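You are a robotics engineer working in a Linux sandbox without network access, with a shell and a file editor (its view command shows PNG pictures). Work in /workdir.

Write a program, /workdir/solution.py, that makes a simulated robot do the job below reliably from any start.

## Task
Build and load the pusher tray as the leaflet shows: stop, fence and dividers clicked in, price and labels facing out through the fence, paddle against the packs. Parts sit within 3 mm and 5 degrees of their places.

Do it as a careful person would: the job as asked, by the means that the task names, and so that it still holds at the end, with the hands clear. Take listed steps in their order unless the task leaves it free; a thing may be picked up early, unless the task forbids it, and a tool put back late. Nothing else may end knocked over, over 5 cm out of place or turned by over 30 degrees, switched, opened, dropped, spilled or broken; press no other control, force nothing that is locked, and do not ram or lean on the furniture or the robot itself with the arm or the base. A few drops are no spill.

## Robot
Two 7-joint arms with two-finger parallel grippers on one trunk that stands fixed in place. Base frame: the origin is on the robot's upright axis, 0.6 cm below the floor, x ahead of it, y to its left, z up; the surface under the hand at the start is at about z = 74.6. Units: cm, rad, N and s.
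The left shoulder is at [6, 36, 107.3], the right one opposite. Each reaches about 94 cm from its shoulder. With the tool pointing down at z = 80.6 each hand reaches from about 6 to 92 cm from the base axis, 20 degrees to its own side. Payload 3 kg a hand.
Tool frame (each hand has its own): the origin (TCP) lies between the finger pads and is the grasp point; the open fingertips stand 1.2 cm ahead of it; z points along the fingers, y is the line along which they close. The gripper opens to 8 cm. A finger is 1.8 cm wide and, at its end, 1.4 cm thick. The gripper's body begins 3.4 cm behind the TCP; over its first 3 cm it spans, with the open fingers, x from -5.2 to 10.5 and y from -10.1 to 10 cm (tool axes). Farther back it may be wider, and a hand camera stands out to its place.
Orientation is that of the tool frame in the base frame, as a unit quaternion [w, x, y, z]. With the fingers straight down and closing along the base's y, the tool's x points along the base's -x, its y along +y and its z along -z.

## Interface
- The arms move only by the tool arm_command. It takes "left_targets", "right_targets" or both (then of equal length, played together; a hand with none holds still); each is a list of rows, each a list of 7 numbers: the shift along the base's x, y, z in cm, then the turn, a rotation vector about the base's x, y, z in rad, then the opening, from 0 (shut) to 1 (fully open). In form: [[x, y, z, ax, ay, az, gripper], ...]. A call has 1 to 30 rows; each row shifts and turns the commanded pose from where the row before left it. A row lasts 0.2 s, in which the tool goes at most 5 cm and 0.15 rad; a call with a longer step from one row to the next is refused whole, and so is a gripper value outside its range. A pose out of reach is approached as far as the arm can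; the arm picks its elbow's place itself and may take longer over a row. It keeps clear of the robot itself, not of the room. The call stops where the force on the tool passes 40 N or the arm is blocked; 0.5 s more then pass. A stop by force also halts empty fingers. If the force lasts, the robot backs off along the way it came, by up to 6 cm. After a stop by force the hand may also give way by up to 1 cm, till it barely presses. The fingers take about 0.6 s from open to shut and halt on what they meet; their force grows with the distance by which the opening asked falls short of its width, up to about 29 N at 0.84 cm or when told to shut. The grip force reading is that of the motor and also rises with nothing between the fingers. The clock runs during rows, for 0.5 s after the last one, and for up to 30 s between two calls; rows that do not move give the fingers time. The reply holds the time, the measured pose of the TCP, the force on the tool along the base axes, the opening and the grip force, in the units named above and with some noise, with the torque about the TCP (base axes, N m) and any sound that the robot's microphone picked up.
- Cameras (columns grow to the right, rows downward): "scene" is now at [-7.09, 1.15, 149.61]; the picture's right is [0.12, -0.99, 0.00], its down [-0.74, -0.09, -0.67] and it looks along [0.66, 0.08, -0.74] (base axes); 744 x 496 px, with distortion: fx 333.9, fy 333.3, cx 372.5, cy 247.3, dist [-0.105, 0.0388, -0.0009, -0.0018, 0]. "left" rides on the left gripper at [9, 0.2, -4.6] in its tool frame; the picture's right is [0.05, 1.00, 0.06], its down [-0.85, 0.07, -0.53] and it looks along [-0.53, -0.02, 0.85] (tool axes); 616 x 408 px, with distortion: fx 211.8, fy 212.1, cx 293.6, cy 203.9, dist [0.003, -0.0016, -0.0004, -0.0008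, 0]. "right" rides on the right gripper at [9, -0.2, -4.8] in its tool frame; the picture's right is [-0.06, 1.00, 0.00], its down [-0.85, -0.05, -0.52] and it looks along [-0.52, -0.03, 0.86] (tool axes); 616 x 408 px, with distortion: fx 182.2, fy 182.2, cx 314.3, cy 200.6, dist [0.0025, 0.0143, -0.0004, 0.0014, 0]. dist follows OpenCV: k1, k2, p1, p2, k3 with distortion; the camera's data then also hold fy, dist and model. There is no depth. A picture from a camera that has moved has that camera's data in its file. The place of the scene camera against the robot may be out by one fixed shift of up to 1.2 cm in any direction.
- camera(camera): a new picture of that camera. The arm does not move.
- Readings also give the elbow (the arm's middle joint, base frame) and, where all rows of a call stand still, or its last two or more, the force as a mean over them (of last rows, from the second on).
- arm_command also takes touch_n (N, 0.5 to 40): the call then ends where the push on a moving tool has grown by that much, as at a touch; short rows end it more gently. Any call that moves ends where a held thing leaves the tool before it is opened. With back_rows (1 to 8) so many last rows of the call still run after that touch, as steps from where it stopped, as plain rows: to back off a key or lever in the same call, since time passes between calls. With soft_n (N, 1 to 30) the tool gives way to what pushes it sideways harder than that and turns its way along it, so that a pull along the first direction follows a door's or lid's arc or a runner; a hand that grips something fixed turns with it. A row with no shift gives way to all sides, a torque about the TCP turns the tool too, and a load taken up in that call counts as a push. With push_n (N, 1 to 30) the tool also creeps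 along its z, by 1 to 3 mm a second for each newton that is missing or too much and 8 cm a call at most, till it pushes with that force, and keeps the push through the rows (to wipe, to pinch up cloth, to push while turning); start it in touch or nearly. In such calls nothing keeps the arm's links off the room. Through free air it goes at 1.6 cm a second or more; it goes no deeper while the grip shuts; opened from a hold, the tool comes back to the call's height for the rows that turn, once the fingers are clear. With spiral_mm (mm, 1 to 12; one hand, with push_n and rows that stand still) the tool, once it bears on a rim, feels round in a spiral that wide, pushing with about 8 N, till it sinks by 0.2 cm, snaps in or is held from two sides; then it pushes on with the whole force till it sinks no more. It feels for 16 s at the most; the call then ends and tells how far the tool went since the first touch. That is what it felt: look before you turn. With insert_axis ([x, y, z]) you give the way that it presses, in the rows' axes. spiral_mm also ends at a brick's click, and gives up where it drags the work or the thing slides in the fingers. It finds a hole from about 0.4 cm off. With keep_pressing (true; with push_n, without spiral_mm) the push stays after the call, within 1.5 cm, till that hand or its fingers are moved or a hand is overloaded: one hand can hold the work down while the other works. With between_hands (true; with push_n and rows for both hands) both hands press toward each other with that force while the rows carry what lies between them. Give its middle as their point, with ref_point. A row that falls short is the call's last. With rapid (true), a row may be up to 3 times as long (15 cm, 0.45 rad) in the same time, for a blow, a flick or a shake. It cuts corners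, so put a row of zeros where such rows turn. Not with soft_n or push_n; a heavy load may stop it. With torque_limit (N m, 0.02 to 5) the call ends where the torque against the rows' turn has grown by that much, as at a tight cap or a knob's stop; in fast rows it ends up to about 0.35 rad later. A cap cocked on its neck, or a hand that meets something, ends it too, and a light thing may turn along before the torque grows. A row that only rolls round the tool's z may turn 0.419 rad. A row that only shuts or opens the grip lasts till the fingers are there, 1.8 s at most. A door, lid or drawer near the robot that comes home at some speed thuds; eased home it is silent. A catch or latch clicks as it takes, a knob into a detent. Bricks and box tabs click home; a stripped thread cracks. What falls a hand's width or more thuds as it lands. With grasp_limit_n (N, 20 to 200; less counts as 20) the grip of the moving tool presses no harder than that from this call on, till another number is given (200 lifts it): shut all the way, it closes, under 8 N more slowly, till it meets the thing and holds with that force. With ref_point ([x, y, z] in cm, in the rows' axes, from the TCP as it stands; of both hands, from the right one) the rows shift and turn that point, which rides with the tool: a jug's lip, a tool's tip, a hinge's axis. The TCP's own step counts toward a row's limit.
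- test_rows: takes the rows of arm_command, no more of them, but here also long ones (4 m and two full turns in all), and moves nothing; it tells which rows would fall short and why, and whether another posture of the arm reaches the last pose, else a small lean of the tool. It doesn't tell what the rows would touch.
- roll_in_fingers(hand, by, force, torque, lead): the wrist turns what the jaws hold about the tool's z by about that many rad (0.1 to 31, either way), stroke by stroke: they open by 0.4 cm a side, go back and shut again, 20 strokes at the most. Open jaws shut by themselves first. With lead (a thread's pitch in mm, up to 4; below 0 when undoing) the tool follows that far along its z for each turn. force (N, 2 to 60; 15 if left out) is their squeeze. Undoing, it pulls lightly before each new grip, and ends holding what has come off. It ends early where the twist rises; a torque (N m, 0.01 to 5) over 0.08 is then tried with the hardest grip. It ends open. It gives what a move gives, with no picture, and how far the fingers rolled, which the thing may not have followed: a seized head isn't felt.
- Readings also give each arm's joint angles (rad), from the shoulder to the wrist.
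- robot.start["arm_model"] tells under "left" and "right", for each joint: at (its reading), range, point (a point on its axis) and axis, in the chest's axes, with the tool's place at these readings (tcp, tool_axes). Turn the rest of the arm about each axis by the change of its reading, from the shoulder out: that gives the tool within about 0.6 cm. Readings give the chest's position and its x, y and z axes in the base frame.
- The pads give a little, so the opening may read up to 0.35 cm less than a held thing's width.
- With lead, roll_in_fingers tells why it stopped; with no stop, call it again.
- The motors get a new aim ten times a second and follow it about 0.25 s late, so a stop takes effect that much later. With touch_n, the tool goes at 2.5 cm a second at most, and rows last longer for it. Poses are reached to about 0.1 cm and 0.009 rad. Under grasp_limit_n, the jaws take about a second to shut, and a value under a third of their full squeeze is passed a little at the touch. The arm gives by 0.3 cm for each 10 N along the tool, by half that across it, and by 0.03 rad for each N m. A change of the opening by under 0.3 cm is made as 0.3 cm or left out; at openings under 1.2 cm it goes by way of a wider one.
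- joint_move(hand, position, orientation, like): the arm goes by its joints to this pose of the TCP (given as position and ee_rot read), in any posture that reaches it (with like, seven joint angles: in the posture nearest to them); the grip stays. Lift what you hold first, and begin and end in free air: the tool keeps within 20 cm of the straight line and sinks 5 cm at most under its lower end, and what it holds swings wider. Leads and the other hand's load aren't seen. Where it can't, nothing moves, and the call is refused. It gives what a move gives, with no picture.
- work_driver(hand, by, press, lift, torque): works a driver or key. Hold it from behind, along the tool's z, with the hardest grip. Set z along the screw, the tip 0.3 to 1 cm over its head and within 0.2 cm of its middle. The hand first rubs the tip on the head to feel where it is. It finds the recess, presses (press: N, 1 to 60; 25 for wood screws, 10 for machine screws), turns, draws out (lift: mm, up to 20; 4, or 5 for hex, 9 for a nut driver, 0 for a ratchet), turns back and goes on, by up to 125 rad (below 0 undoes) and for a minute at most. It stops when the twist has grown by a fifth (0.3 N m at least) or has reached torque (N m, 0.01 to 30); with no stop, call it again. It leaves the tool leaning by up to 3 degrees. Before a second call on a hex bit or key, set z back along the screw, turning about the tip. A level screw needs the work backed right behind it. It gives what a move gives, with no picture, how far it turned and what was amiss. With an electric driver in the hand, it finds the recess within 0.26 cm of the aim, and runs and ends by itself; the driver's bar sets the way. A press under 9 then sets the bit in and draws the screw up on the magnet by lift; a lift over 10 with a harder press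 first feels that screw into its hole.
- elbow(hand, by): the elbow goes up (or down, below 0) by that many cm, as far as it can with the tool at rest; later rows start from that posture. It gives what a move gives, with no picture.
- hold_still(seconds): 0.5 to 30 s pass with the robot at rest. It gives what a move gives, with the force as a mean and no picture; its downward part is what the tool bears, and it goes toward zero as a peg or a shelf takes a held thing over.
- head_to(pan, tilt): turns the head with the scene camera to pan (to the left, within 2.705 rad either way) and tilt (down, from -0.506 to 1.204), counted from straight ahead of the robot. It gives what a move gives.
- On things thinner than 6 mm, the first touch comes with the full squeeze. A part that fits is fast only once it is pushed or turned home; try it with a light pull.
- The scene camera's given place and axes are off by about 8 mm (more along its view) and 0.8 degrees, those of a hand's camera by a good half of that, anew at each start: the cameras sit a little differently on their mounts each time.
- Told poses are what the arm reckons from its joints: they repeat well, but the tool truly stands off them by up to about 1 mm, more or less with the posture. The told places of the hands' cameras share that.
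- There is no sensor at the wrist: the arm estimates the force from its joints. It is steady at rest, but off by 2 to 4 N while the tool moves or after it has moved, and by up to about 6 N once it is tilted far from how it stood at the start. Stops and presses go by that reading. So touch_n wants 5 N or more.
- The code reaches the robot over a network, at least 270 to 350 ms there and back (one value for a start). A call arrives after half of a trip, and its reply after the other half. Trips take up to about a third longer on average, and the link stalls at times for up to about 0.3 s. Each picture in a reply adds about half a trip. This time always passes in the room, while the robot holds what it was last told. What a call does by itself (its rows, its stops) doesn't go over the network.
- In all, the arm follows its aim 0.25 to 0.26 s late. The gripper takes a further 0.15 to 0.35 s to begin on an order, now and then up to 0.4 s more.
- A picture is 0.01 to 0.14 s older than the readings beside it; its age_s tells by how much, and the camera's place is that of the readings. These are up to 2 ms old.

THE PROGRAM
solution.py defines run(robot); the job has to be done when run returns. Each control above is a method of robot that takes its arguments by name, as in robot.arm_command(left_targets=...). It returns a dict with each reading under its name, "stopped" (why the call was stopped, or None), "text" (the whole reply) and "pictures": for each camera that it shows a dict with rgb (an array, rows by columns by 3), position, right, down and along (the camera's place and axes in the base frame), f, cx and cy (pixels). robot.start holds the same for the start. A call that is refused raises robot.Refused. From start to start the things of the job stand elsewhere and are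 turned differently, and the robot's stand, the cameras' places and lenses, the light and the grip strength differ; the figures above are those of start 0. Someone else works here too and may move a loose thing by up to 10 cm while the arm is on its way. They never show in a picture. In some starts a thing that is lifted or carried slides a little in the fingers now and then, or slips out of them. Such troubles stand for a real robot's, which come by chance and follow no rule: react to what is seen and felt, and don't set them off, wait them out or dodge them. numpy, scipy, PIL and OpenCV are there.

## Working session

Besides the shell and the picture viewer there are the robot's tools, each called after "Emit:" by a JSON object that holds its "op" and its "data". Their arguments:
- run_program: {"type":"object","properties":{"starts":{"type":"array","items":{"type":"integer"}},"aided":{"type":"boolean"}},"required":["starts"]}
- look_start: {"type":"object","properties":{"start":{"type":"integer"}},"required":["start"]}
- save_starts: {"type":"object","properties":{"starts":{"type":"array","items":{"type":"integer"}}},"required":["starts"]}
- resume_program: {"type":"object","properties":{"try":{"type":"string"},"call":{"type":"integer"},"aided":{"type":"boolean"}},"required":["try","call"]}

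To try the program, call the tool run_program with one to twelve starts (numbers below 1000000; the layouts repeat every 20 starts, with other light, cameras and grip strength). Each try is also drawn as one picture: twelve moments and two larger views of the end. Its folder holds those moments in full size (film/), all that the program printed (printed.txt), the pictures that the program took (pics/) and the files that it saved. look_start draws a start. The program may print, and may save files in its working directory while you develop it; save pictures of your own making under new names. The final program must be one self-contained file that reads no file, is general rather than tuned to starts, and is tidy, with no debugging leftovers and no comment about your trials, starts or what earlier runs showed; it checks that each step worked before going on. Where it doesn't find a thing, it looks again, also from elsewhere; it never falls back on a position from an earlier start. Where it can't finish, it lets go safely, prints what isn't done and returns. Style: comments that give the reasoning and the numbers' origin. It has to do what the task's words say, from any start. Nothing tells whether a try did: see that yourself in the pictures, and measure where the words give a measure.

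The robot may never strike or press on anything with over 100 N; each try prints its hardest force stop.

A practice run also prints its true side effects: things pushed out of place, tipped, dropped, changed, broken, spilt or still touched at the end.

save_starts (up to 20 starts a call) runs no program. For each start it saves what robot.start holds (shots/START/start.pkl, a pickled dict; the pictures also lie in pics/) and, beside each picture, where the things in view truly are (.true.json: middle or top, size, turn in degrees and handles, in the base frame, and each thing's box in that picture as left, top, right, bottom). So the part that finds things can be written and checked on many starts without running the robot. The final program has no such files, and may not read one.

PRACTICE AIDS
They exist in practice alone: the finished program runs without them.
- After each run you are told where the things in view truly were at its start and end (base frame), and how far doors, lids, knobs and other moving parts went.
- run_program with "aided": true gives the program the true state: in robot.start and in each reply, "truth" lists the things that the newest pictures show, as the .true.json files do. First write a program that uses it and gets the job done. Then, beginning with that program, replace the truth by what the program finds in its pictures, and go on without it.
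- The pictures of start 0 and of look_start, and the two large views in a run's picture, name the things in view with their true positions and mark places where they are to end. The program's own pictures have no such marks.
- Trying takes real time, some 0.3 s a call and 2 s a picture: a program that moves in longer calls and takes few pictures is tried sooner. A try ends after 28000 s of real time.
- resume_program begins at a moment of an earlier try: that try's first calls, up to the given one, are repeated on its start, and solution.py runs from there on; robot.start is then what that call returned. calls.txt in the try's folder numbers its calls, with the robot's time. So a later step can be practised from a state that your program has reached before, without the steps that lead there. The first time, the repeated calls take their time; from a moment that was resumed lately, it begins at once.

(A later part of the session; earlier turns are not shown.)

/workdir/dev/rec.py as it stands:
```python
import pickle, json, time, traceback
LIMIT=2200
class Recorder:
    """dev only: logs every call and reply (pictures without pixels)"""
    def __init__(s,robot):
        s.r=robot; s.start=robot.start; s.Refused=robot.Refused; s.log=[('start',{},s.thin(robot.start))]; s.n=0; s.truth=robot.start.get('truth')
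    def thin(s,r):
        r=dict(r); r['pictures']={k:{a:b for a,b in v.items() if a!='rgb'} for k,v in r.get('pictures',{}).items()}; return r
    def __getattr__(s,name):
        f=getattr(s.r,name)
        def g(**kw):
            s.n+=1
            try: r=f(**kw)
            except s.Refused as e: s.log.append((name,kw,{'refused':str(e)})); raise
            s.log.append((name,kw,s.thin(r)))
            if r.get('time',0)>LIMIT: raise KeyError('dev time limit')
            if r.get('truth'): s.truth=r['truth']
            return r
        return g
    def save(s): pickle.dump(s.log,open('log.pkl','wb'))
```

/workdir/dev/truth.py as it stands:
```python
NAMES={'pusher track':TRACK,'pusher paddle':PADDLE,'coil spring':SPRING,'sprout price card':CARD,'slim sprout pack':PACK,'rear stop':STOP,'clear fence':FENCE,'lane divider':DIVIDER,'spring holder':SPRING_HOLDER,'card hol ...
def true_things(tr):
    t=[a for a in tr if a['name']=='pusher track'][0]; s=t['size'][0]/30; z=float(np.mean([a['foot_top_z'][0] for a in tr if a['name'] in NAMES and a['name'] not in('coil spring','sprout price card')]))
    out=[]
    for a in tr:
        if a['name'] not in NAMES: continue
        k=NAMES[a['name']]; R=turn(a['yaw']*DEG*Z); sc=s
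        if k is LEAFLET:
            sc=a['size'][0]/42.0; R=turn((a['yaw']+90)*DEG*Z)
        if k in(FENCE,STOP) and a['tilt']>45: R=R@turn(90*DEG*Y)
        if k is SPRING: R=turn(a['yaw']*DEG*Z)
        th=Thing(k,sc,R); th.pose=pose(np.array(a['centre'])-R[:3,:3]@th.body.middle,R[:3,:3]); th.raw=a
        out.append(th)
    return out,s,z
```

```bash
cd /workdir && ls && wc -l src/*.py dev/*.py solution.py && cat dev/build.sh && ls runs | tail -20
```

```text
__pycache__
all_truth.txt
dev
pics
runs
shots
solution.py
src
start0
tmp
   149 src/a_geom.py
   180 src/b_parts.py
   411 src/c_vision.py
   232 src/d_arm.py
   202 src/e_room.py
   206 src/f_plan.py
   332 src/g_eyes.py
   332 src/h_hands.py
   217 src/i_job.py
    52 dev/base.py
    13 dev/c.py
    15 dev/e1.py
    53 dev/e2.py
    52 dev/e3.py
    52 dev/e4.py
    39 dev/e5.py
    25 dev/e6.py
     4 dev/ed.py
    18 dev/end.py
    27 dev/exp1.py
   105 dev/lib.py
    20 dev/m1.py
    47 dev/m2.py
    29 dev/m3.py
    22 dev/m4.py
    17 dev/mont.py
    14 dev/near.py
    20 dev/rec.py
    14 dev/show.py
    14 dev/truth.py
    94 dev/vis0.py
    40 dev/wrap.py
  2359 solution.py
  5406 total
#!/bin/sh
cd /workdir; for f in src/*.py dev/truth.py dev/rec.py dev/wrap.py $@; do cat $f; echo; echo; done > solution.py; python -m py_compile solution.py
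012_start8
012_start9
013_start4
013_start8
014_start2
014_start3
014_start4
015_start11
015_start12
015_start13
015_start14
015_start15
015_start16
015_start17
015_start18
015_start19
015_start3
015_start7
015_start9
016_start12
```

```bash
cd /workdir && cat src/i_job.py
```

```text
# ---------------------------------------------------------------------------------------------
# The job, in the leaflet's order
# ---------------------------------------------------------------------------------------------

TRIES = 10
NEAR_ENOUGH = 0.3, 5 * DEG      # as the task has it
PADDLE_WITHIN = 0.13, 3 * DEG   # the packs go by the paddle
PACK_WITHIN = 0.2, 4 * DEG      # while they can still be taken out again


class Job:
    def __init__(self, robot):
        self.robot = robot
        self.room = Room([Arm(robot, name, self.listen) for name in ("left", "right")], 74.2)
        self.eyes = Eyes(robot, self.room)
        self.hands = Hands(self.room, self.eyes)
        self.clicked = False    # whether the part last put in has been heard to click
        self.seats = {}         # each part in the tray, with its seat in its base
        self.homes = {}         # each holder that was moved, with where it stood
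        self.surveys = 0

    def listen(self, reply):
        self.clicked |= any(sound in str(reply.get("heard")) for sound in ("snap", "click"))
        for arm in self.room.arms:
            arm.read(reply)
            if arm.holding():
                self.room.move(arm.load, arm.pose @ arm.hold)

    def steps(self):
        return [("find the parts", self.survey),
                ("slide the paddle on", self.fit_paddle),
                ("put the spring in", self.fit_spring),
                ("click the fence in", self.click_in, FENCE, FENCE_SEAT),
                ("click the stop in", self.click_in, STOP, STOP_SEAT),
                ("put the price card in", self.fit_card),
                ("leave the card's holder where it was", self.put_holder_back),
                ("click the first divider in", self.click_in, DIVIDER, DIVIDER_SEATS[0]),
                ("click the second divider in", self.click_in, DIVIDER, DIVIDER_SEATS[1]),
                ("push the paddle back", self.move_paddle, PADDLE_BACK),
                ("load the front pack", self.load_front_pack),
                ("load the rear pack", self.load_rear_pack),
                ("load the middle pack", self.load_middle_pack),
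                ("push the paddle against the packs", self.move_paddle, PADDLE_SEAT),
                ("find every part in its place", self.inspect)]

    def attempt(self, step, *arguments):
        """Do a step, starting over from what is then seen whenever it goes wrong. Tells whether it is done."""
        for _ in range(TRIES):
            try:
                self.eyes.find_lost()
                step(*arguments)
                return True
            except (Trouble, self.robot.Refused) as trouble:
                print(f"Trouble: {trouble}")
                self.hands.back_off()
        return False

    def finish(self):
        """Leave whatever is still held on the table, and take the hands away."""
        for arm in self.room.arms:
            if arm.load:
                self.hands.get_rid_of_load(arm)
        for arm in self.room.arms:
            self.room.park(arm)

    def survey(self):
        room, eyes = self.room, self.eyes
        for arm in room.arms:       # first above the leaflet's height, wherever it may stand
            arm.go(pose((min(arm.aim[0, 3], 52), arm.aim[1, 3], 112), arm.aim[:3, :3]))
            room.park(arm)
        eyes.find_track_and_leaflet()
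        self.surveys += 1
        views = eyes.calibrate(self.surveys - 1)
        page = carry(room.things[1].pose, room.things[1].look.points)
        eyes.find_leaflet([room.things[1].middle], sorted(views, key=lambda view: -view.sees(page).mean())[:7])
        eyes.find_parts(views)
        note("survey", None, None)  # DEV

    def next_part(self, kind):
        """The part of that kind to go on with: one that has been begun, else the nearest to the track."""
        parts = [part for part in self.room.of_kind(kind) if part not in self.seats]
        return min(parts, key=lambda part: (not self.room.holder(part), self.room.track.gap(part.middle)))

    def lies_in(self, part, base, seat, within=NEAR_ENOUGH):
        return not self.room.holder(part) and np.less(part.off(base.pose @ seat), within).all()

    def bring_over(self, part, base, seat, depth):
        """Hold the part above its seat. Gives the arm, and the place, as the part is turned to go there."""
        move = self.hands.fetch(part, lambda: ([base.pose @ seat @ way for way in part.kind.ways], 0))
        seat = min((seat @ way for way in part.kind.ways), key=lambda T: apart(base.pose @ T, move.place)[1])
        self.hands.hold_over(move.arm, base, seat, depth)
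        return move.arm, base.pose @ seat

    def put_in(self, part, base, seat, depth, across):
        """Set the part into a seat of that depth, unless it is there already."""
        if not self.lies_in(part, base, seat):
            arm, place = self.bring_over(part, base, seat, depth)
            self.clicked = False
            self.hands.lower_into(arm, place, depth, across)
            self.hands.release(arm, place, base)
        part.base = base

    def check(self, part, base, seat, within=NEAR_ENOUGH):
        """Make sure that the part is in its seat; before it counts as amiss, it is looked at from more sides."""
        room, eyes = self.room, self.eyes
        part.base = base
        views = [eyes.picture(arm) for arm in room.arms if not arm.parked()]
        for sights in ([], [(part.middle, bearing, 55, 22) for bearing in (-50, 10, 70)]):
            views += eyes.sweep(eyes.nearer_arm(part.middle), sights) if sights else []
            seen = eyes.confirm(part, views)
            note("check", part, None, seen, *part.off(base.pose @ seat))  # DEV
            if seen and self.lies_in(part, base, seat, within):
                self.seats[part] = seat
                return
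        if not seen:
            room.lost.append(part)
        raise Trouble(f"the {part.kind.name} is not in its seat")

    def fit_paddle(self):
        """Set the paddle down behind the rail, and push it on."""
        room, paddle = self.room, self.room.of_kind(PADDLE)[0]
        entry = paddle.sized(PADDLE_ENTRY)
        in_line = shift(min(room.along(paddle), entry[0, 3]), 0, entry[2, 3])
        self.put_in(paddle, room.track, in_line if self.lies_in(paddle, room.track, in_line) else entry, 0, X)
        self.move_paddle(PADDLE_SEAT, (0.25, 3 * DEG))

    def move_paddle(self, seat, within=PADDLE_WITHIN):
        room, paddle = self.room, self.room.of_kind(PADDLE)[0]
        seat = paddle.sized(seat)
        if abs(room.along(paddle) - seat[0, 3]) > within[0] / 2:
            self.hands.push_paddle(paddle, seat[0, 3])
        self.check(paddle, room.track, seat, within)

    def fit_spring(self):
        spring, paddle = self.next_part(SPRING), self.room.of_kind(PADDLE)[0]
        seat = spring.sized(SPRING_IN_PADDLE)
        self.put_in(spring, paddle, seat, CUP_DEPTH, Y)
        self.check(spring, paddle, seat)

    def click_in(self, kind, seat):
        """Set a part into its socket, let go and press it home: in the middle, and if need be toward the ends."""
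        part = self.next_part(kind)
        along, across = (X, Y) if kind is DIVIDER else (Y, X)
        self.put_in(part, self.room.track, part.sized(seat), SLAB_TOP - SOCKET_FLOOR, across)
        top = part.body.corners[part.body.corners[:, 2] > part.body.high[2] - 0.01]
        for share in (0, 0.6, -0.6):
            if not self.clicked:
                self.hands.press(part, top.mean(axis=0) + share * (top @ along).max() * along, lambda: self.clicked)
        if not self.clicked:
            part.base = None
            self.room.lost.append(part)
            raise Trouble(f"the {kind.name} did not click")
        self.seats[part], self.clicked = part.sized(seat), False

    def fit_card(self):
        room, hands, card = self.room, self.hands, self.next_part(CARD)
        seat = card.sized(CARD_SEAT)
        if card.base and card.base.kind is CARD_HOLDER:
            under_way = room.holder(card.base)
            if not under_way and not self.eyes.read_card(card):
                room.lost.append(card)
                raise Trouble("the price card is not to be read")
            # A card can't be laid down for the other hand, but it can be taken there in its holder.
            if under_way or not within_one_reach(room, card, room.track.pose @ seat):
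                self.homes.setdefault(card.base, card.base.pose)
                hands.set_down(hands.fetch(card.base, lambda: handing_places(room, card, room.track.pose @ seat)))
        self.put_in(card, room.track, seat, SLOT_DEPTH * card.scale, Y)
        self.check(card, room.track, seat)

    def put_holder_back(self):
        for holder, home in self.homes.items():
            self.hands.set_down(self.hands.fetch(holder, lambda: ([home], 0)))

    def load_pack(self, x, clear=0.0):
        """Stand a pack in the lane at that x. It is lowered so far clear of the fence or paddle, and then moved up."""
        pack, track = self.next_part(PACK), self.room.track
        seat, depth = pack.sized(PACK_SEATS[0]), LANE_DEPTH * pack.scale
        seat[0, 3] = x
        if not self.lies_in(pack, track, seat, PACK_WITHIN):
            arm, place = self.bring_over(pack, track, shift(clear) @ seat, depth)
            self.hands.lower_into(arm, place, depth, Y)
            tool = track.pose @ seat @ inverse(arm.hold)
            tool[2, 3] = arm.pose[2, 3] + 0.08
            arm.go(up(0.15, arm.aim), tool, pace=0.04)
            arm.settle(tool)
            self.hands.release(arm, track.pose @ seat, track)
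        self.check(pack, track, seat, PACK_WITHIN)

    def packs_in_lane(self):
        return sorted((part for part in self.seats if part.kind is PACK), key=self.room.along)

    def load_front_pack(self):
        self.load_pack(PACK_SEATS[0][0, 3] * self.room.track.scale, 0.5)

    def load_rear_pack(self):
        paddle = self.room.of_kind(PADDLE)[0]
        self.load_pack(self.room.along(paddle) - PACK_TO_PADDLE * paddle.scale - 0.05, -0.5)

    def load_middle_pack(self):
        self.load_pack(np.mean([self.room.along(pack) for pack in self.packs_in_lane()]))

    def inspect(self):
        """Look over the parts that are not clicked fast."""
        self.seats.update((pack, pack.sized(seat)) for pack, seat in zip(self.packs_in_lane(), PACK_SEATS))
        for part, seat in self.seats.items():
            if part.kind in (SPRING, PACK):
                self.check(part, part.base, seat)


def run(robot):
    job = Job(robot)
    steps = job.steps()
    while steps and job.attempt(*steps[0][1:]):
        steps.pop(0)
    job.room.lost.clear()
    job.attempt(job.finish)
    print("Not done: " + "; ".join(name for name, *_ in steps) if steps else "The tray is built and loaded.")
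```

```bash
cd /workdir && cat src/h_hands.py; cat dev/wrap.py dev/end.py dev/truth.py dev/rec.py
```

```text
# ---------------------------------------------------------------------------------------------
# Handling: taking, carrying, setting down and pressing
# ---------------------------------------------------------------------------------------------

GENTLE, FIRM = 20, 200      # limits of the grip's force: the least there is, and none
OVER = 2.5          # a load is looked at this far above the highest thing that it is to pass
PROUD = 0.42        # till it is pressed, a part stands up to 0.3 above its socket's floor; on the rim, 0.6


class Hands:
    def __init__(self, room, eyes):
        self.room, self.eyes = room, eyes

    def clear_above(self, tool, least=4):
        """The tool pose raised till the whole hand is above anything that may stand on the table."""
        centres, radii = hand_balls(tool, OPEN)
        return up(max(self.room.table + TALLEST + 0.5 - (centres[..., 2] - radii).min(), least), tool)

    def back_off(self):
        """After a mishap: note what has slipped out, and lift the hands off whatever they are near."""
        room = self.room
        for arm in room.arms:
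            if arm.load and not arm.holding():
                room.lost.append(arm.load)
                arm.load = None
            if not arm.load and arm.width < OPEN - 0.5:
                arm.set_opening(min(arm.width + 1.5, OPEN))
            if arm.pose[2, 3] < room.table + 2 * TALLEST and room.passing_gaps(arm, [arm.pose], arm.joints)[0] < 1:
                arm.feel(up(3.5, arm.aim), step=0.4, force=12)

    def opening_for(self, tool, thing, width, spare):
        """The widest opening, up to so much more than the thing's width, that its neighbours allow."""
        openings = np.minimum(width + np.linspace(spare, SLACK, 5), OPEN)
        gaps = self.room.gaps_to([t for t in self.room.things if t is not thing], *hand_balls([tool] * 5, openings))
        return openings[np.argmax(gaps >= min(0.4, gaps[-1] - 0.01))]

    def still_there(self, arm, thing):
        """Look whether the thing and its neighbours are as planned; find them again if they are not."""
        view, planned = self.eyes.picture(arm), thing.pose
        lost = [other for other in self.eyes.strayed(view) if other is not thing.carrier]
        # From some sides a thing's edges hardly show; then its colour has to do.
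        if not self.eyes.confirm(thing, [view]) and agreement(thing, [view], self.room.besides(thing)) < 0.6:
            lost.append(thing)
        distance, angle = thing.off(planned)
        if not lost and distance < 1 and angle < 12 * DEG:
            return True
        self.room.lost += lost
        arm.go(self.clear_above(arm.aim), pace=0.5)
        self.eyes.find_lost()
        return False

    def grip(self, thing, move):
        """Shut the fingers on the thing. Tells whether it was still where the move was planned for."""
        room, arm, held = self.room, move.arm, self.room.holder(thing)
        # The hand comes in as steeply as its pads allow, from where the fingertips are 1 cm clear of the thing.
        closing = move.grasp[:3, 1]
        back = unit(thing.pose[2, :3] - closing * (thing.pose[2, :3] @ closing))
        near = pose(back * max(((thing.body.corners - move.grasp[:3, 3]) @ back).max() + FINGERTIP + 1, 2)) @ move.grasp
        if not held:
            room.park(room.other(arm))
        arm.opening = OPEN
        room.bring(arm, self.clear_above(thing.pose @ near, 1.5), [thing.pose @ move.grasp])
        if not held and not self.still_there(arm, thing):
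            return False
        touched = False
        if apart(arm.aim, thing.pose @ near)[0] > 2:
            touched = arm.feel(thing.pose @ near, step=0.5, force=8)
            if not touched and not self.still_there(arm, thing):
                return False
        tool = thing.pose @ move.grasp
        if not touched:
            arm.opening = self.opening_for(tool, thing, move.width, 2.4)
            arm.go(thing.pose @ near, pace=0.3)
            lying = thing.kind is DIVIDER and move.width > 1    # it is so low that the fingers need all the depth there is
            if arm.feel(arm.aim_for(up(-0.5 * lying, tool)), step=0.25):
                touched = arm.pose[2, 3] > tool[2, 3] + 0.35 + 0.3 * lying
                arm.go(up(0.1, arm.aim))
        if not touched:
            if thing.kind is CARD:      # a thin thing would be met with the full squeeze
                arm.set_opening(1.2)
            arm.set_opening(0, grasp_limit_n=GENTLE if thing.kind is PACK else FIRM)
        note("grip", thing, None, touched, arm.width, move.width, *step_between(tool, arm.pose)[:3])  # DEV
        if touched or not max(move.width - 0.45, move.width / 3) < arm.width < move.width + 0.35:
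            arm.shunned.append(tool)
            room.lost += [] if held else [thing]
            raise Trouble(f"the fingers missed the {thing.kind.name}")
        # The jaws have centred and squared the thing between them.
        arm.hold = pose((inverse(arm.pose) @ tool)[:3, 3] * [1, 0, 1]) @ move.hold
        arm.load, arm.gripped, thing.base = thing, arm.width, None
        return True

    def fetch(self, thing, goals, lift=3.5):
        """Get the thing into a hand that can take it to a goal; goals() gives them and their drawbacks."""
        room = self.room
        for _ in range(10):
            held = room.holder(thing)
            move = plan(room, thing, *goals(), room.movable_for(thing))
            if not move:
                if not held and thing.kind is not CARD:
                    self.nudge(thing)
                raise Trouble(f"there is no way to take the {thing.kind.name} to its place as it lies")
            note("plan", thing, None, plan.cost[0], move.arm.side, move.final, len(move.blockers))  # DEV
            in_the_way = [arm.load for arm in room.arms if arm.load not in (None, thing)] + move.blockers
            if in_the_way:
                self.set_aside(in_the_way[0])
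                continue
            if not held:
                if not self.grip(thing, move):
                    continue
                move.arm.go(up(lift, move.arm.aim), pace=0.2)
                move.arm.check_load()
            if move.final:
                return move
            (self.hand_over if move.taker else self.set_down)(move)
        raise Trouble(f"could not get hold of the {thing.kind.name}")

    def set_aside(self, thing):
        def goals():
            places = self.room.resting_places(thing)
            return places, [self.room.crowding(thing, T) + 2 * DETOUR * (1 - T[2, 2]) for T in places]     # best upright

        self.set_down(self.fetch(thing, goals))

    def get_rid_of_load(self, arm):
        """Leave the load on a free spot, or failing that on whatever is under it."""
        try:
            self.set_aside(arm.load)
        except Trouble:
            if arm.load:
                arm.feel(up(self.room.table - arm.aim[2, 3], arm.aim), step=0.3)
                self.release(arm, arm.load.pose)

    def tool_for(self, arm, place, short=0.2):
        """The tool pose that puts the load at that place, or little short of it, however it now sits in the fingers."""
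        tool, grasp = place @ inverse(arm.hold), Grasps([(inverse(arm.hold), arm.width - SLACK / 2, 0)])
        costs = grasp_costs(self.room, arm.load, grasp, [up(short, place)])
        if np.isinf(costs[0, self.room.arms.index(arm), 0]) or apart(arm.pose, tool)[1] > 25 * DEG:
            raise Trouble(f"the {arm.load.kind.name} does not sit in the fingers as planned")
        return tool

    def set_down(self, move):
        room, arm, thing = self.room, move.arm, move.arm.load
        tool = move.place @ inverse(arm.hold)
        room.bring(arm, up(OVER, tool), [tool])
        self.eyes.measure_load(arm, self.eyes.views_of_load(arm), with_track=False)
        tool = self.tool_for(arm, move.place, short=1.5)
        room.make_way(arm, [tool])
        arm.go(up(OVER - 0.5, tool), pace=0.3)
        if not arm.feel(up(0.5, tool), step=0.3):
            arm.feel(arm.aim_for(up(-1.5, tool)))
        note("down", thing, None, arm.pose[2, 3] - tool[2, 3])  # DEV
        if arm.pose[2, 3] > tool[2, 3] + 1.5:
            arm.shunned.append(tool)
            raise Trouble(f"something lies where the {thing.kind.name} was to be set down")
        self.release(arm, move.place)

    def hand_over(self, move):
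        arm, thing = move.arm, move.arm.load
        self.room.bring(arm, move.place @ inverse(arm.hold))
        if not self.eyes.measure_load(arm, self.eyes.views_of_load(arm), with_track=False):
            arm.shunned.append(arm.pose)
            raise Trouble(f"the {thing.kind.name} is not to be made out in the fingers")
        self.grip(thing, move.taker)
        arm.load = None
        arm.set_opening(OPEN)
        arm.go(arm.aim @ shift(z=-7), pace=0.3)

    def release(self, arm, place, base=None):
        """Let go of the load, which then lies at that place, and take the hand up."""
        arm.check_load()
        thing, arm.load = arm.load, None
        thing.base = base
        self.room.move(thing, place)
        arm.set_opening(self.opening_for(arm.pose, thing, arm.width, 1.6))
        self.lift_off(arm)

    def lift_off(self, arm):
        arm.go(up(2, arm.aim), pace=0.15)
        self.room.make_way(arm, [self.clear_above(arm.aim)])
        arm.go(self.clear_above(arm.aim), pace=0.5)

    def hold_over(self, arm, base, seat, depth):
        """Bring the load above its seat in the base, and measure both with both hands' cameras."""
        room, eyes, watcher = self.room, self.eyes, self.room.other(arm)
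        for _ in range(3):
            tool = base.pose @ seat @ inverse(arm.hold)
            room.bring(arm, up(depth + OVER, tool), [up(depth, tool)])
            views = eyes.views_of_load(arm)
            if not eyes.confirm(room.track, views):
                eyes.search(room.track, eyes.area(room.track.middle, 14, 14, 1), views)
            elif not eyes.measure_load(arm, views, with_track=True):
                watcher.shunned.append(watcher.pose)
            elif np.linalg.norm((base.pose @ seat @ inverse(arm.hold) - tool)[:2, 3]) < 3:
                if base is not room.track:
                    eyes.confirm(base, views)
                return
        raise Trouble(f"the {arm.load.kind.name} is not to be made out in the fingers")

    def lower_into(self, arm, place, depth, across):
        """Lower the load, by feel, that deep between its guides to its place.

        Where it lands on their rim, it is tried a little to either side along across, its own axis.
        """
        tool = self.tool_for(arm, place)
        self.room.make_way(arm, [up(depth, tool), up(depth / 2, tool), tool])
        arm.go(up(depth + OVER - 0.5, tool), pace=0.3)

        def height():
            arm.check_load()
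            return arm.pose[2, 3] - tool[2, 3]

        for aside in (0, 0.12, -0.12, 0.24, -0.24):
            goal = pose(aside * place[:3, :3] @ across) @ tool
            touched = arm.feel(arm.aim_for(up(depth + 0.5, goal)), step=0.4)
            if not touched:
                arm.settle(up(depth + 0.5, goal))
                touched = depth > 1.5 and (arm.feel(arm.aim_for(up(depth - 0.7, goal)))
                                           or arm.feel(arm.aim_for(up(0.5, goal)), step=0.35))
            if not touched:
                arm.feel(arm.aim_for(up(-0.5, goal)))
            note("lower", arm.load, None, aside, *step_between(goal, arm.pose)[:3])  # DEV
            too_soon = height() > depth + 0.35      # it must have slid down in the fingers
            if height() > PROUD and not too_soon:
                self.wiggle(arm)
                arm.feel(up(-height() - 0.5, arm.aim))
                note("wiggled", arm.load, None, *step_between(goal, arm.pose)[:3])  # DEV
            if height() < PROUD:
                return
            arm.go(up(max(depth + 0.6 - height(), 0.5), arm.aim), pace=0.15)
            if too_soon:
                break
        raise Trouble(f"the {arm.load.kind.name} does not go into its seat")

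    def wiggle(self, arm):
        """Friction can hold a part on the bevel of its seat: circle and twist by a millimetre, under about 3 N."""
        about, twist = pose(arm.load.middle), 0.12 / arm.load.body.radius
        start = up(-0.12, arm.aim)
        arm.go(*[shift(0.12 * np.cos(a), 0.12 * np.sin(a)) @ about @ turn(twist * np.sin(1.5 * a) * Z) @ inverse(about) @ start
                 for a in np.arange(0, 720, 45) * DEG], start)

    def reach(self, thing, options):
        """Choose where the shut fingertips go, from options (their poses, the thing's path, drawback).

        Gives the arm, the tool's poses along the path, and the path.
        """
        room, choices, loose = self.room, [], self.room.movable_for(thing)
        moving_too = [t for t in room.things if t.base is thing or thing.kind is PADDLE and t.kind is PACK and t.base]
        for grasps, path, drawback in options:
            costs = drawback + sum(grasp_costs(room, thing, grasps, places, movable, slant=0.7).max(axis=0, initial=0)
                                   for places, movable in ((path[:1], loose), (path[1:], loose + moving_too)))
            costs += [[np.dot(apart(arm.pose, thing.pose @ T), (0.002, 0.1)) for T in grasps.tools] for arm in room.arms]
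            arm, grasp = np.unravel_index(costs.argmin(), costs.shape)
            choices.append((costs.min(), room.arms[arm], [T @ grasps.tools[grasp] for T in path], path))
        cost, arm, tools, path = min(choices, key=lambda choice: choice[0], default=[np.inf] * 4)
        note("reach", thing, None, cost)  # DEV
        if np.isinf(cost):
            raise Trouble(f"no hand can get at the {thing.kind.name}")
        for pack in loose:
            if room.gaps_to([pack], *hand_balls(tools, SLACK)).min() < BRUSHING:
                self.set_aside(pack)
        return arm, tools, path

    def touch(self, arm, tools):
        """Set the shut fingertips down at the first of these tool poses. Tells how much too high they met something."""
        arm.opening = 0
        self.room.bring(arm, up(OVER, tools[0]), tools)
        if not arm.feel(arm.aim_for(up(0.5, tools[0])), step=0.4):
            arm.feel(arm.aim_for(up(-0.8, tools[0])))
        note("touch", None, None, *step_between(tools[0], arm.pose)[:3])  # DEV
        return arm.pose[2, 3] - tools[0][2, 3]

    def push_paddle(self, paddle, to):
        """Push the paddle along the rail to that x."""
        room, eyes, track = self.room, self.eyes, self.room.track
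        side = np.sign(room.along(paddle) - to)
        point = ON_PLATE if side < 0 else ON_SPRING if any(t.base is paddle for t in room.things) else ON_CUP
        path = [paddle.pose, track.pose @ shift(to, 0, SLAB_TOP * track.scale)]
        arm, tools, _ = self.reach(paddle, [(Grasps(pushes_on(paddle, point)), path, 0)])
        arm.opening = 0
        room.bring(arm, self.clear_above(tools[0]), tools)
        if not eyes.confirm(paddle, eyes.views_at_hand(arm, paddle)):
            room.lost.append(paddle)
        tool = paddle.pose @ inverse(path[0]) @ tools[0]
        room.make_way(arm, [up(5, tool), *tools])
        if room.lost or apart(tool, tools[0])[0] > 1 or arm.feel(arm.aim_for(tool), step=0.4):
            arm.shunned.append(tool)
            raise Trouble("the paddle is not where it was")
        slack = RUN_UP
        # The track is so light that a paddle that sticks would take it along unfelt: each stroke is checked by eye.
        for most in (2.5, 4, 4, 4, 4, 4):
            left = side * (room.along(paddle) - to)
            if left < 0.06:
                break
            stroke, before = min(left - 0.3 * (left > 0.6) - 0.3 * slack, most), arm.pose
            arm.feel(arm.aim_for(pose(-side * (slack + stroke) * track.pose[:3, 0]) @ before), min(stroke / 4, 0.25) + 0.05, 12)
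            expected = paddle.moved(pose(step_between(before, arm.pose)[:3] + side * slack * track.pose[:3, 0]) @ paddle.pose)
            views = eyes.views_at_hand(arm, paddle) if room.other(arm).parked() else [eyes.picture(a) for a in room.arms]
            eyes.confirm(track, views)
            room.slide(paddle, room.along(expected))
            seen, slack = eyes.confirm(paddle, views), 0
            note("pushed", paddle, None, stroke, side * (room.along(paddle) - to), *arm.force)  # DEV
            if not seen or side * (room.along(paddle) - to) > left - stroke + 1:
                room.lost.append(paddle)
                break
        arm.go(pose(side * RUN_UP * track.pose[:3, 0]) @ arm.aim, pace=0.1)
        self.lift_off(arm)
        if room.lost:
            raise Trouble("the paddle does not slide along the rail")

    def nudge(self, thing):
        """Tip up a thing that the fingers can't get round, or drag it into the open."""
        self.room.lost.append(thing)
        arm, tools, path = self.reach(thing, nudges(self.room, thing))
        self.touch(arm, tools)
        stopped = arm.go(*[T @ inverse(thing.pose) @ arm.aim for T in path], pace=0.35, push_n=8)
        note("nudged", thing, None, bool(stopped), *apart(path[0], path[-1]), *arm.force)  # DEV
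        arm.aim = arm.pose
        arm.go(arm.aim @ shift(z=-3), pace=0.2)
        arm.go(self.clear_above(arm.aim), pace=0.5)

    def press(self, thing, point, clicked):
        """Press on a point of the thing's top, harder and harder till clicked()."""
        arm, tools, _ = self.reach(thing, [(presses_on(pose(point)), [thing.pose], 0)])
        height, tool = self.touch(arm, tools), arm.aim
        if abs(height) < 0.45:
            # The arm gives about 1 cm for 28 N, so each step adds some 6 N; the robot stops at 40 N.
            for _ in range(7):
                if clicked() or arm.force[2] > 32 or arm.go(up(-0.22, arm.aim)):
                    break
        note("pressed", thing, None, clicked(), *arm.force, *step_between(tool, arm.pose)[:3])  # DEV
        arm.go(up(1, tool), pace=0.15)
        arm.go(self.clear_above(tool), pace=0.5)
# ---- dev wrapper: log, compare with the truth where given (never used for control)
_run=run; _J={}
_init=Job.__init__
def _i(self,robot): _J['job']=self; _init(self,robot)
Job.__init__=_i
_print=print
def print(*a):
    t=' '.join(map(str,a)); _J['f'].write('%4d !!! %s\n'%(_calls(),t)); _J['f'].flush(); _J['last']=t[:90]
def _calls(): return sum(1 for l in _J['r'].log if l[0] not in('test_rows','start'))
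def _true():
    tr=_J['r'].truth
    if not tr: return []
    for a in tr:
        if a['name']=='pusher track': _J['tr']=a
    return true_things([a for a in tr if a['name']!='pusher track']+[_J['tr']])[0] if 'tr' in _J else []
def _err(th):
    c=[t for t in _true() if t.kind is th.kind]
    if not c: return ''
    t=min(c,key=lambda t:np.linalg.norm(t.middle-th.middle))
    return ' err(%.2f %.2f %.2f|%.0f t%d)'%(*(th.middle-t.middle),th.off(t.pose)[1]/DEG,t.raw['tilt'])
def note(what,thing,seen,*v):
    t=[l[2]['time'] for l in _J['r'].log[-6:] if 'time' in l[2]]
    s='%4d %5.0f %-8s %-13s'%(_calls(),t[-1] if t else 0,what,thing.kind.name if thing else '')
    if seen: s+=' sup %.2f'%seen.support+(' mer %.2f'%seen.merit if what=='search' else ' moved %.2f %.1f'%(seen.off(thing.pose)[0],seen.off(thing.pose)[1]/DEG))+_err(seen)
    _J['f'].write(s+' '+' '.join('%.2f'%x for x in v)+'\n'); _J['f'].flush()
    job=_J['job']; _J['states'].append((len(_J['r'].log),_calls(),what,job.room.things.index(thing) if thing in job.room.things else None,_state(job),seen.pose if seen else None))
def _state(job):
    R=job.room; ix=lambda t:R.things.index(t) if t in R.things else None
    return dict(things=[(t.kind.name,t.scale,t.pose,ix(t.base)) for t in R.things],table=R.table,footing=R.footing,unseen=R.unseen,cams={n:c.error for n,c in job.eyes.cameras.items()},
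        arms=[(ix(a.load),a.hold,a.gripped,a.aim,a.opening) for a in R.arms],seats={ix(t):s for t,s in job.seats.items()})
_att=Job.attempt
def _a(self,step,*a): note('STEP '+step.__name__,None,None,time.process_time()); _save(); return _att(self,step,*a)
Job.attempt=_a
def _save(): _J['r'].save(); pickle.dump(_J['states'],open('states.pkl','wb'))
def run(robot):
    _J.update(r=Recorder(robot),f=open('notes.txt','w'),states=[])
    try: _run(_J['r'])
    except Exception: print('CRASH',traceback.format_exc()[-900:].replace('\n','|'))
    _print(_J['last'])
    note('END',None,None,time.process_time()); _save()
# final true offsets (track frame) in aided runs
exec(open('/workdir/dev/lib.py').read())
for d in sorted(glob.glob('/workdir/runs/'+sys.argv[1]+'_*')):
    log=pickle.load(open(d+'/log.pkl','rb')); last={}
    for n,kw,r in log:
        by={}
        for a in r.get('truth') or []: by.setdefault(a['name'],[]).append(a)
        last.update(by)
    if 'pusher track' not in last: continue
    th,s,z=true_things([a for v in last.values() for a in v]); tr=[t for t in th if t.kind is TRACK][0]
    f,st=[[t for t in th if t.kind is k][0] for k in(FENCE,STOP)]
    v=st.middle-f.middle; T=pose(tr.pose[:3,3])@turn(np.arctan2(v[1],v[0])*Z)
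    o=d.split('/')[-1]+' s%.2f'%s
    for k,seats in((PADDLE,[PADDLE_SEAT]),(CARD,[CARD_SEAT]),(PACK,[shift(x,0,LANE_FLOOR)@FACING_OUT for x in(-10.85,-6.07,-1.28)])):
        ts=sorted([t for t in th if t.kind is k],key=lambda t:carry(inverse(T),t.middle)[0])
        for t,se in zip(ts,seats):
            p=T@t.sized(se); e=T[:3,:3].T@(t.middle-carry(p,t.body.middle)); o+=' |%s %5.2f %5.2f %3.0f'%(k.name[-4:],e[0],e[1],t.off(p)[1]/DEG)
    if abs(e[0])<1: print(o)
NAMES={'pusher track':TRACK,'pusher paddle':PADDLE,'coil spring':SPRING,'sprout price card':CARD,'slim sprout pack':PACK,'rear stop':STOP,'clear fence':FENCE,'lane divider':DIVIDER,'spring holder':SPRING_HOLDER,'card holder':CARD_HOLDER,'leaflet':LEAFLET}
def true_things(tr):
    t=[a for a in tr if a['name']=='pusher track'][0]; s=t['size'][0]/30; z=float(np.mean([a['foot_top_z'][0] for a in tr if a['name'] in NAMES and a['name'] not in('coil spring','sprout price card')]))
    out=[]
    for a in tr:
        if a['name'] not in NAMES: continue
        k=NAMES[a['name']]; R=turn(a['yaw']*DEG*Z); sc=s
        if k is LEAFLET:
            sc=a['size'][0]/42.0; R=turn((a['yaw']+90)*DEG*Z)
        if k in(FENCE,STOP) and a['tilt']>45: R=R@turn(90*DEG*Y)
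        if k is SPRING: R=turn(a['yaw']*DEG*Z)
        th=Thing(k,sc,R); th.pose=pose(np.array(a['centre'])-R[:3,:3]@th.body.middle,R[:3,:3]); th.raw=a
        out.append(th)
    return out,s,z
import pickle, json, time, traceback
LIMIT=2200
class Recorder:
    """dev only: logs every call and reply (pictures without pixels)"""
    def __init__(s,robot):
        s.r=robot; s.start=robot.start; s.Refused=robot.Refused; s.log=[('start',{},s.thin(robot.start))]; s.n=0; s.truth=robot.start.get('truth')
    def thin(s,r):
        r=dict(r); r['pictures']={k:{a:b for a,b in v.items() if a!='rgb'} for k,v in r.get('pictures',{}).items()}; return r
    def __getattr__(s,name):
        f=getattr(s.r,name)
        def g(**kw):
            s.n+=1
            try: r=f(**kw)
            except s.Refused as e: s.log.append((name,kw,{'refused':str(e)})); raise
            s.log.append((name,kw,s.thin(r)))
            if r.get('time',0)>LIMIT: raise KeyError('dev time limit')
            if r.get('truth'): s.truth=r['truth']
            return r
        return g
    def save(s): pickle.dump(s.log,open('log.pkl','wb'))
```

```bash
cd /workdir && sed -i 's/\[shift(x,0,LANE_FLOOR)@FACING_OUT for x in(-10.85,-6.07,-1.28)\]/PACK_SEATS/' dev/end.py && sh dev/build.sh && cp -r src tmp/src_017
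```

```text
(no output)
```

Emit:
{"op": "run_program", "data": {"starts": [3,18], "aided": true}}

```text
start 3: the program ran to its end; ended at 1135 s after 663 calls; force stops 0; side effects: none; picture: runs/017_start3/film.png
truly, at the start (base frame, cm): pusher track middle [72.9, -3.4, 75.6], turned 102.0 degrees; pusher paddle middle [83.4, -32.8, 78.4], turned 178.0 degrees; coil spring middle [62.7, -25.3, 76.7], turned -81.0 degrees; sprout price card middle [79.2, 40.5, 77.9], turned 66.0 degrees; slim sprout pack middle [79.9, 24.1, 79.7], turned -103.0 degrees; slim sprout pack middle [70.6, 23.8, 79.7], turned 140.0 degrees; slim sprout pack middle [53.2, -30.7, 79.7], turned -132.0 degrees; rear stop middle [63.5, -39.6, 75.5], turned -93.0 degrees; clear fence middle [56.6, 22.9, 75.2], turned -40.0 degrees; lane divider middle [48.9, 7.1, 77.5], turned -88.0 degrees; lane divider middle [55.2, -4.2, 77.5], turned -90.0 degrees; spring holder middle [62.7, -25.3, 75.5], turned -82.0 degrees; card holder middle [79.4, 40.4, 75.5], turned 66.0 degrees
truly, at the end (base frame, cm): pusher track middle [72.9, -3.4, 75.6], turned 102.0 degrees; pusher paddle middle [72.1, 0.3, 79.7], turned 101.0 degrees; coil spring middle [72.0, 1.0, 78.7], turned -79.0 degrees; sprout price card middle [75.9, -17.9, 79.6], turned 12.0 degrees; slim sprout pack middle [75.4, -14.7, 81.8], turned 12.0 degrees; slim sprout pack middle [73.1, -4.8, 81.8], turned 11.0 degrees; slim sprout pack middle [74.2, -9.5, 81.8], turned 11.0 degrees; rear stop middle [70.3, 8.9, 77.1], turned -78.0 degrees; clear fence middle [76.0, -17.9, 77.6], turned 102.0 degrees; lane divider middle [78.8, -3.5, 78.1], turned -78.0 degrees; lane divider middle [67.5,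 -5.9, 78.1], turned -78.0 degrees
The tray is built and loaded.

start 18: the program ran to its end; ended at 1387 s after 775 calls; force stops 0; side effects: none; picture: runs/017_start18/film.png
truly, at the start (base frame, cm): pusher track middle [76.4, -10.8, 75.7], turned 79.0 degrees; pusher paddle middle [72.6, -30.1, 78.3], turned -110.0 degrees; coil spring middle [59.7, -36.6, 76.7], turned -132.0 degrees; sprout price card middle [80.8, 20.6, 77.8], turned -34.0 degrees; slim sprout pack middle [53.5, -30.1, 79.5], turned -104.0 degrees; slim sprout pack middle [70.8, 9.1, 79.5], turned 16.0 degrees; slim sprout pack middle [78.6, 32.6, 79.5], turned 0.0 degrees; rear stop middle [68.8, 23.9, 75.5], turned 115.0 degrees; clear fence middle [70.6, -42.9, 75.3], turned 62.0 degrees; lane divider middle [65.5, -8.6, 77.4], turned -110.0 degrees; lane divider middle [53.9, -4.1, 77.4], turned -113.0 degrees; spring holder middle [59.7, -36.6, 75.5], turned -129.0 degrees; card holder middle [80.7, 20.5, 75.5], turned -34.0 degrees; leaflet middle [94.7, -24.3, 87.2], turned -109.0 degrees
truly, at the end (base frame, cm): pusher track middle [76.4, -10.8, 75.7], turned 79.0 degrees; pusher paddle middle [77.1, -7.3, 79.5], turned 79.0 degrees; coil spring middle [77.3, -6.6, 78.5], turned -101.0 degrees; sprout price card middle [73.7, -24.4, 79.5], turned -11.0 degrees; slim sprout pack middle [74.3, -21.3, 81.5], turned -12.0 degrees; slim sprout pack middle [75.3, -16.6, 81.5], turned -11.0 degrees; slim sprout pack middle [76.2, -12.1, 81.5], turned -11.0 degrees; rear stop middle [78.8, 0.8, 77.1], turned 79.0 degrees; clear fence middle [73.7, -24.4, 77.6], turned 79.0 degrees; lane divider middle [70.9, -10.9, 78.1], turned -101.0 degrees;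 lane divider middle [81.5, -13.0, 78.1], turned -101.0 degrees
The tray is built and loaded.
```

```bash
cd /workdir && OMP_NUM_THREADS=1 python dev/end.py 017; grep '!!!' runs/017_*/notes.txt; grep -E 'pushed|wiggled|STEP' runs/017_start18/notes.txt; grep -E 'pushed|wiggled' runs/017_start3/notes.txt; tail -12 runs/017_start3/notes.txt
```

```text
017_start18 s1.00 |ddle  0.14  0.01   0 |card -0.02 -0.05   0 |pack  0.13 -0.02   1 |pack  0.17 -0.07   0 |pack  0.04 -0.06   0
017_start3 s1.07 |ddle  0.13  0.01   1 |card -0.04  0.08   0 |pack -0.02 -0.09   0 |pack  0.24 -0.00   1 |pack  0.03  0.10   1
runs/017_start18/notes.txt: 731 !!! The tray is built and loaded.
runs/017_start3/notes.txt: 628 !!! The tray is built and loaded.
   0     0 STEP survey               0.51
  47    88 STEP fit_paddle               46.59
 108   248 pushed   paddle        2.50 5.74 -0.10 -0.30 -1.70
 111   252 pushed   paddle        4.00 1.74 2.20 -1.90 -2.00
 114   256 pushed   paddle        1.44 0.41 1.60 0.10 -3.00
 117   259 pushed   paddle        0.41 -0.05 0.90 -1.10 -1.90
 123   269 STEP fit_spring               52.90
 177   372 STEP click_in               57.78
 275   577 STEP click_in               73.87
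 345   710 STEP fit_card               77.08
 443   897 STEP put_holder_back               87.10
 468   946 STEP click_in               87.70
 510  1014 STEP click_in               89.84
 551  1080 STEP move_paddle               92.02
 566  1111 pushed   paddle        2.50 2.18 0.00 -0.30 1.60
 569  1115 pushed   paddle        1.88 0.38 -1.00 -0.70 0.50
 572  1118 pushed   paddle        0.38 0.03 -0.10 -0.60 0.60
 578  1129 STEP load_front_pack               93.84
 614  1187 STEP load_rear_pack               96.12
 655  1260 STEP load_middle_pack               98.39
 691  1324 STEP move_paddle               100.47
 709  1360 pushed   paddle        2.50 2.43 1.60 -0.90 -1.40
 712  1364 pushed   paddle        2.13 0.42 0.50 -0.10 0.40
 715  1367 pushed   paddle        0.42 -0.06 1.10 0.20 -0.70
 720  1372 STEP inspect               103.10
 728     0 STEP finish               103.96
  87   191 pushed   paddle        2.50 6.42 1.70 0.10 -0.70
  90   196 pushed   paddle        4.00 2.49 1.50 1.00 -2.00
  93   200 pushed   paddle        2.19 0.24 2.00 1.40 1.10
  96   202 pushed   paddle        0.24 0.03 1.60 1.60 0.20
 429   804 wiggled  divider       0.00 0.05 0.32
 458   856 pushed   paddle        2.50 2.45 0.60 -2.30 -1.50
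 461   859 pushed   paddle        2.15 0.40 0.50 -2.50 -0.50
 464   862 pushed   paddle        0.40 -0.02 3.20 -1.40 -0.70
 602  1108 pushed   paddle        2.50 2.82 -1.80 -1.90 0.70
 605  1112 pushed   paddle        2.52 0.28 -1.60 0.10 0.00
 608  1114 pushed   paddle        0.28 0.10 -1.40 0.10 0.60
 611  1116 pushed   paddle        0.10 0.01 -1.90 1.00 0.70
 620     0 confirm  track         sup 0.92 moved 0.01 0.0 err(0.04 0.03 0.11|0 t0) 0.94 0.00
 620     0 confirm  pack          sup 0.65 moved 0.11 0.4 err(-0.11 0.13 0.04|0 t0) 0.76 1.00
 620     0 check    pack          1.00 0.11 0.00
 622     0 confirm  track         sup 0.92 moved 0.00 0.0 err(0.04 0.03 0.11|0 t0) 0.94 0.00
 622     0 confirm  pack          sup 0.68 moved 0.19 0.5 err(0.01 0.12 0.04|0 t0) 0.72 1.00
 622     0 check    pack          1.00 0.17 0.01
 624     0 confirm  track         sup 0.91 moved 0.00 0.0 err(0.04 0.03 0.11|0 t0) 0.94 0.00
 624     0 confirm  pack          sup 0.68 moved 0.15 0.3 err(0.03 -0.01 0.02|1 t0) 0.75 1.00
 624     0 check    pack          1.00 0.20 0.01
 624     0 STEP finish               99.67
 628 !!! The tray is built and loaded.
 628  1135 END                    99.74
```

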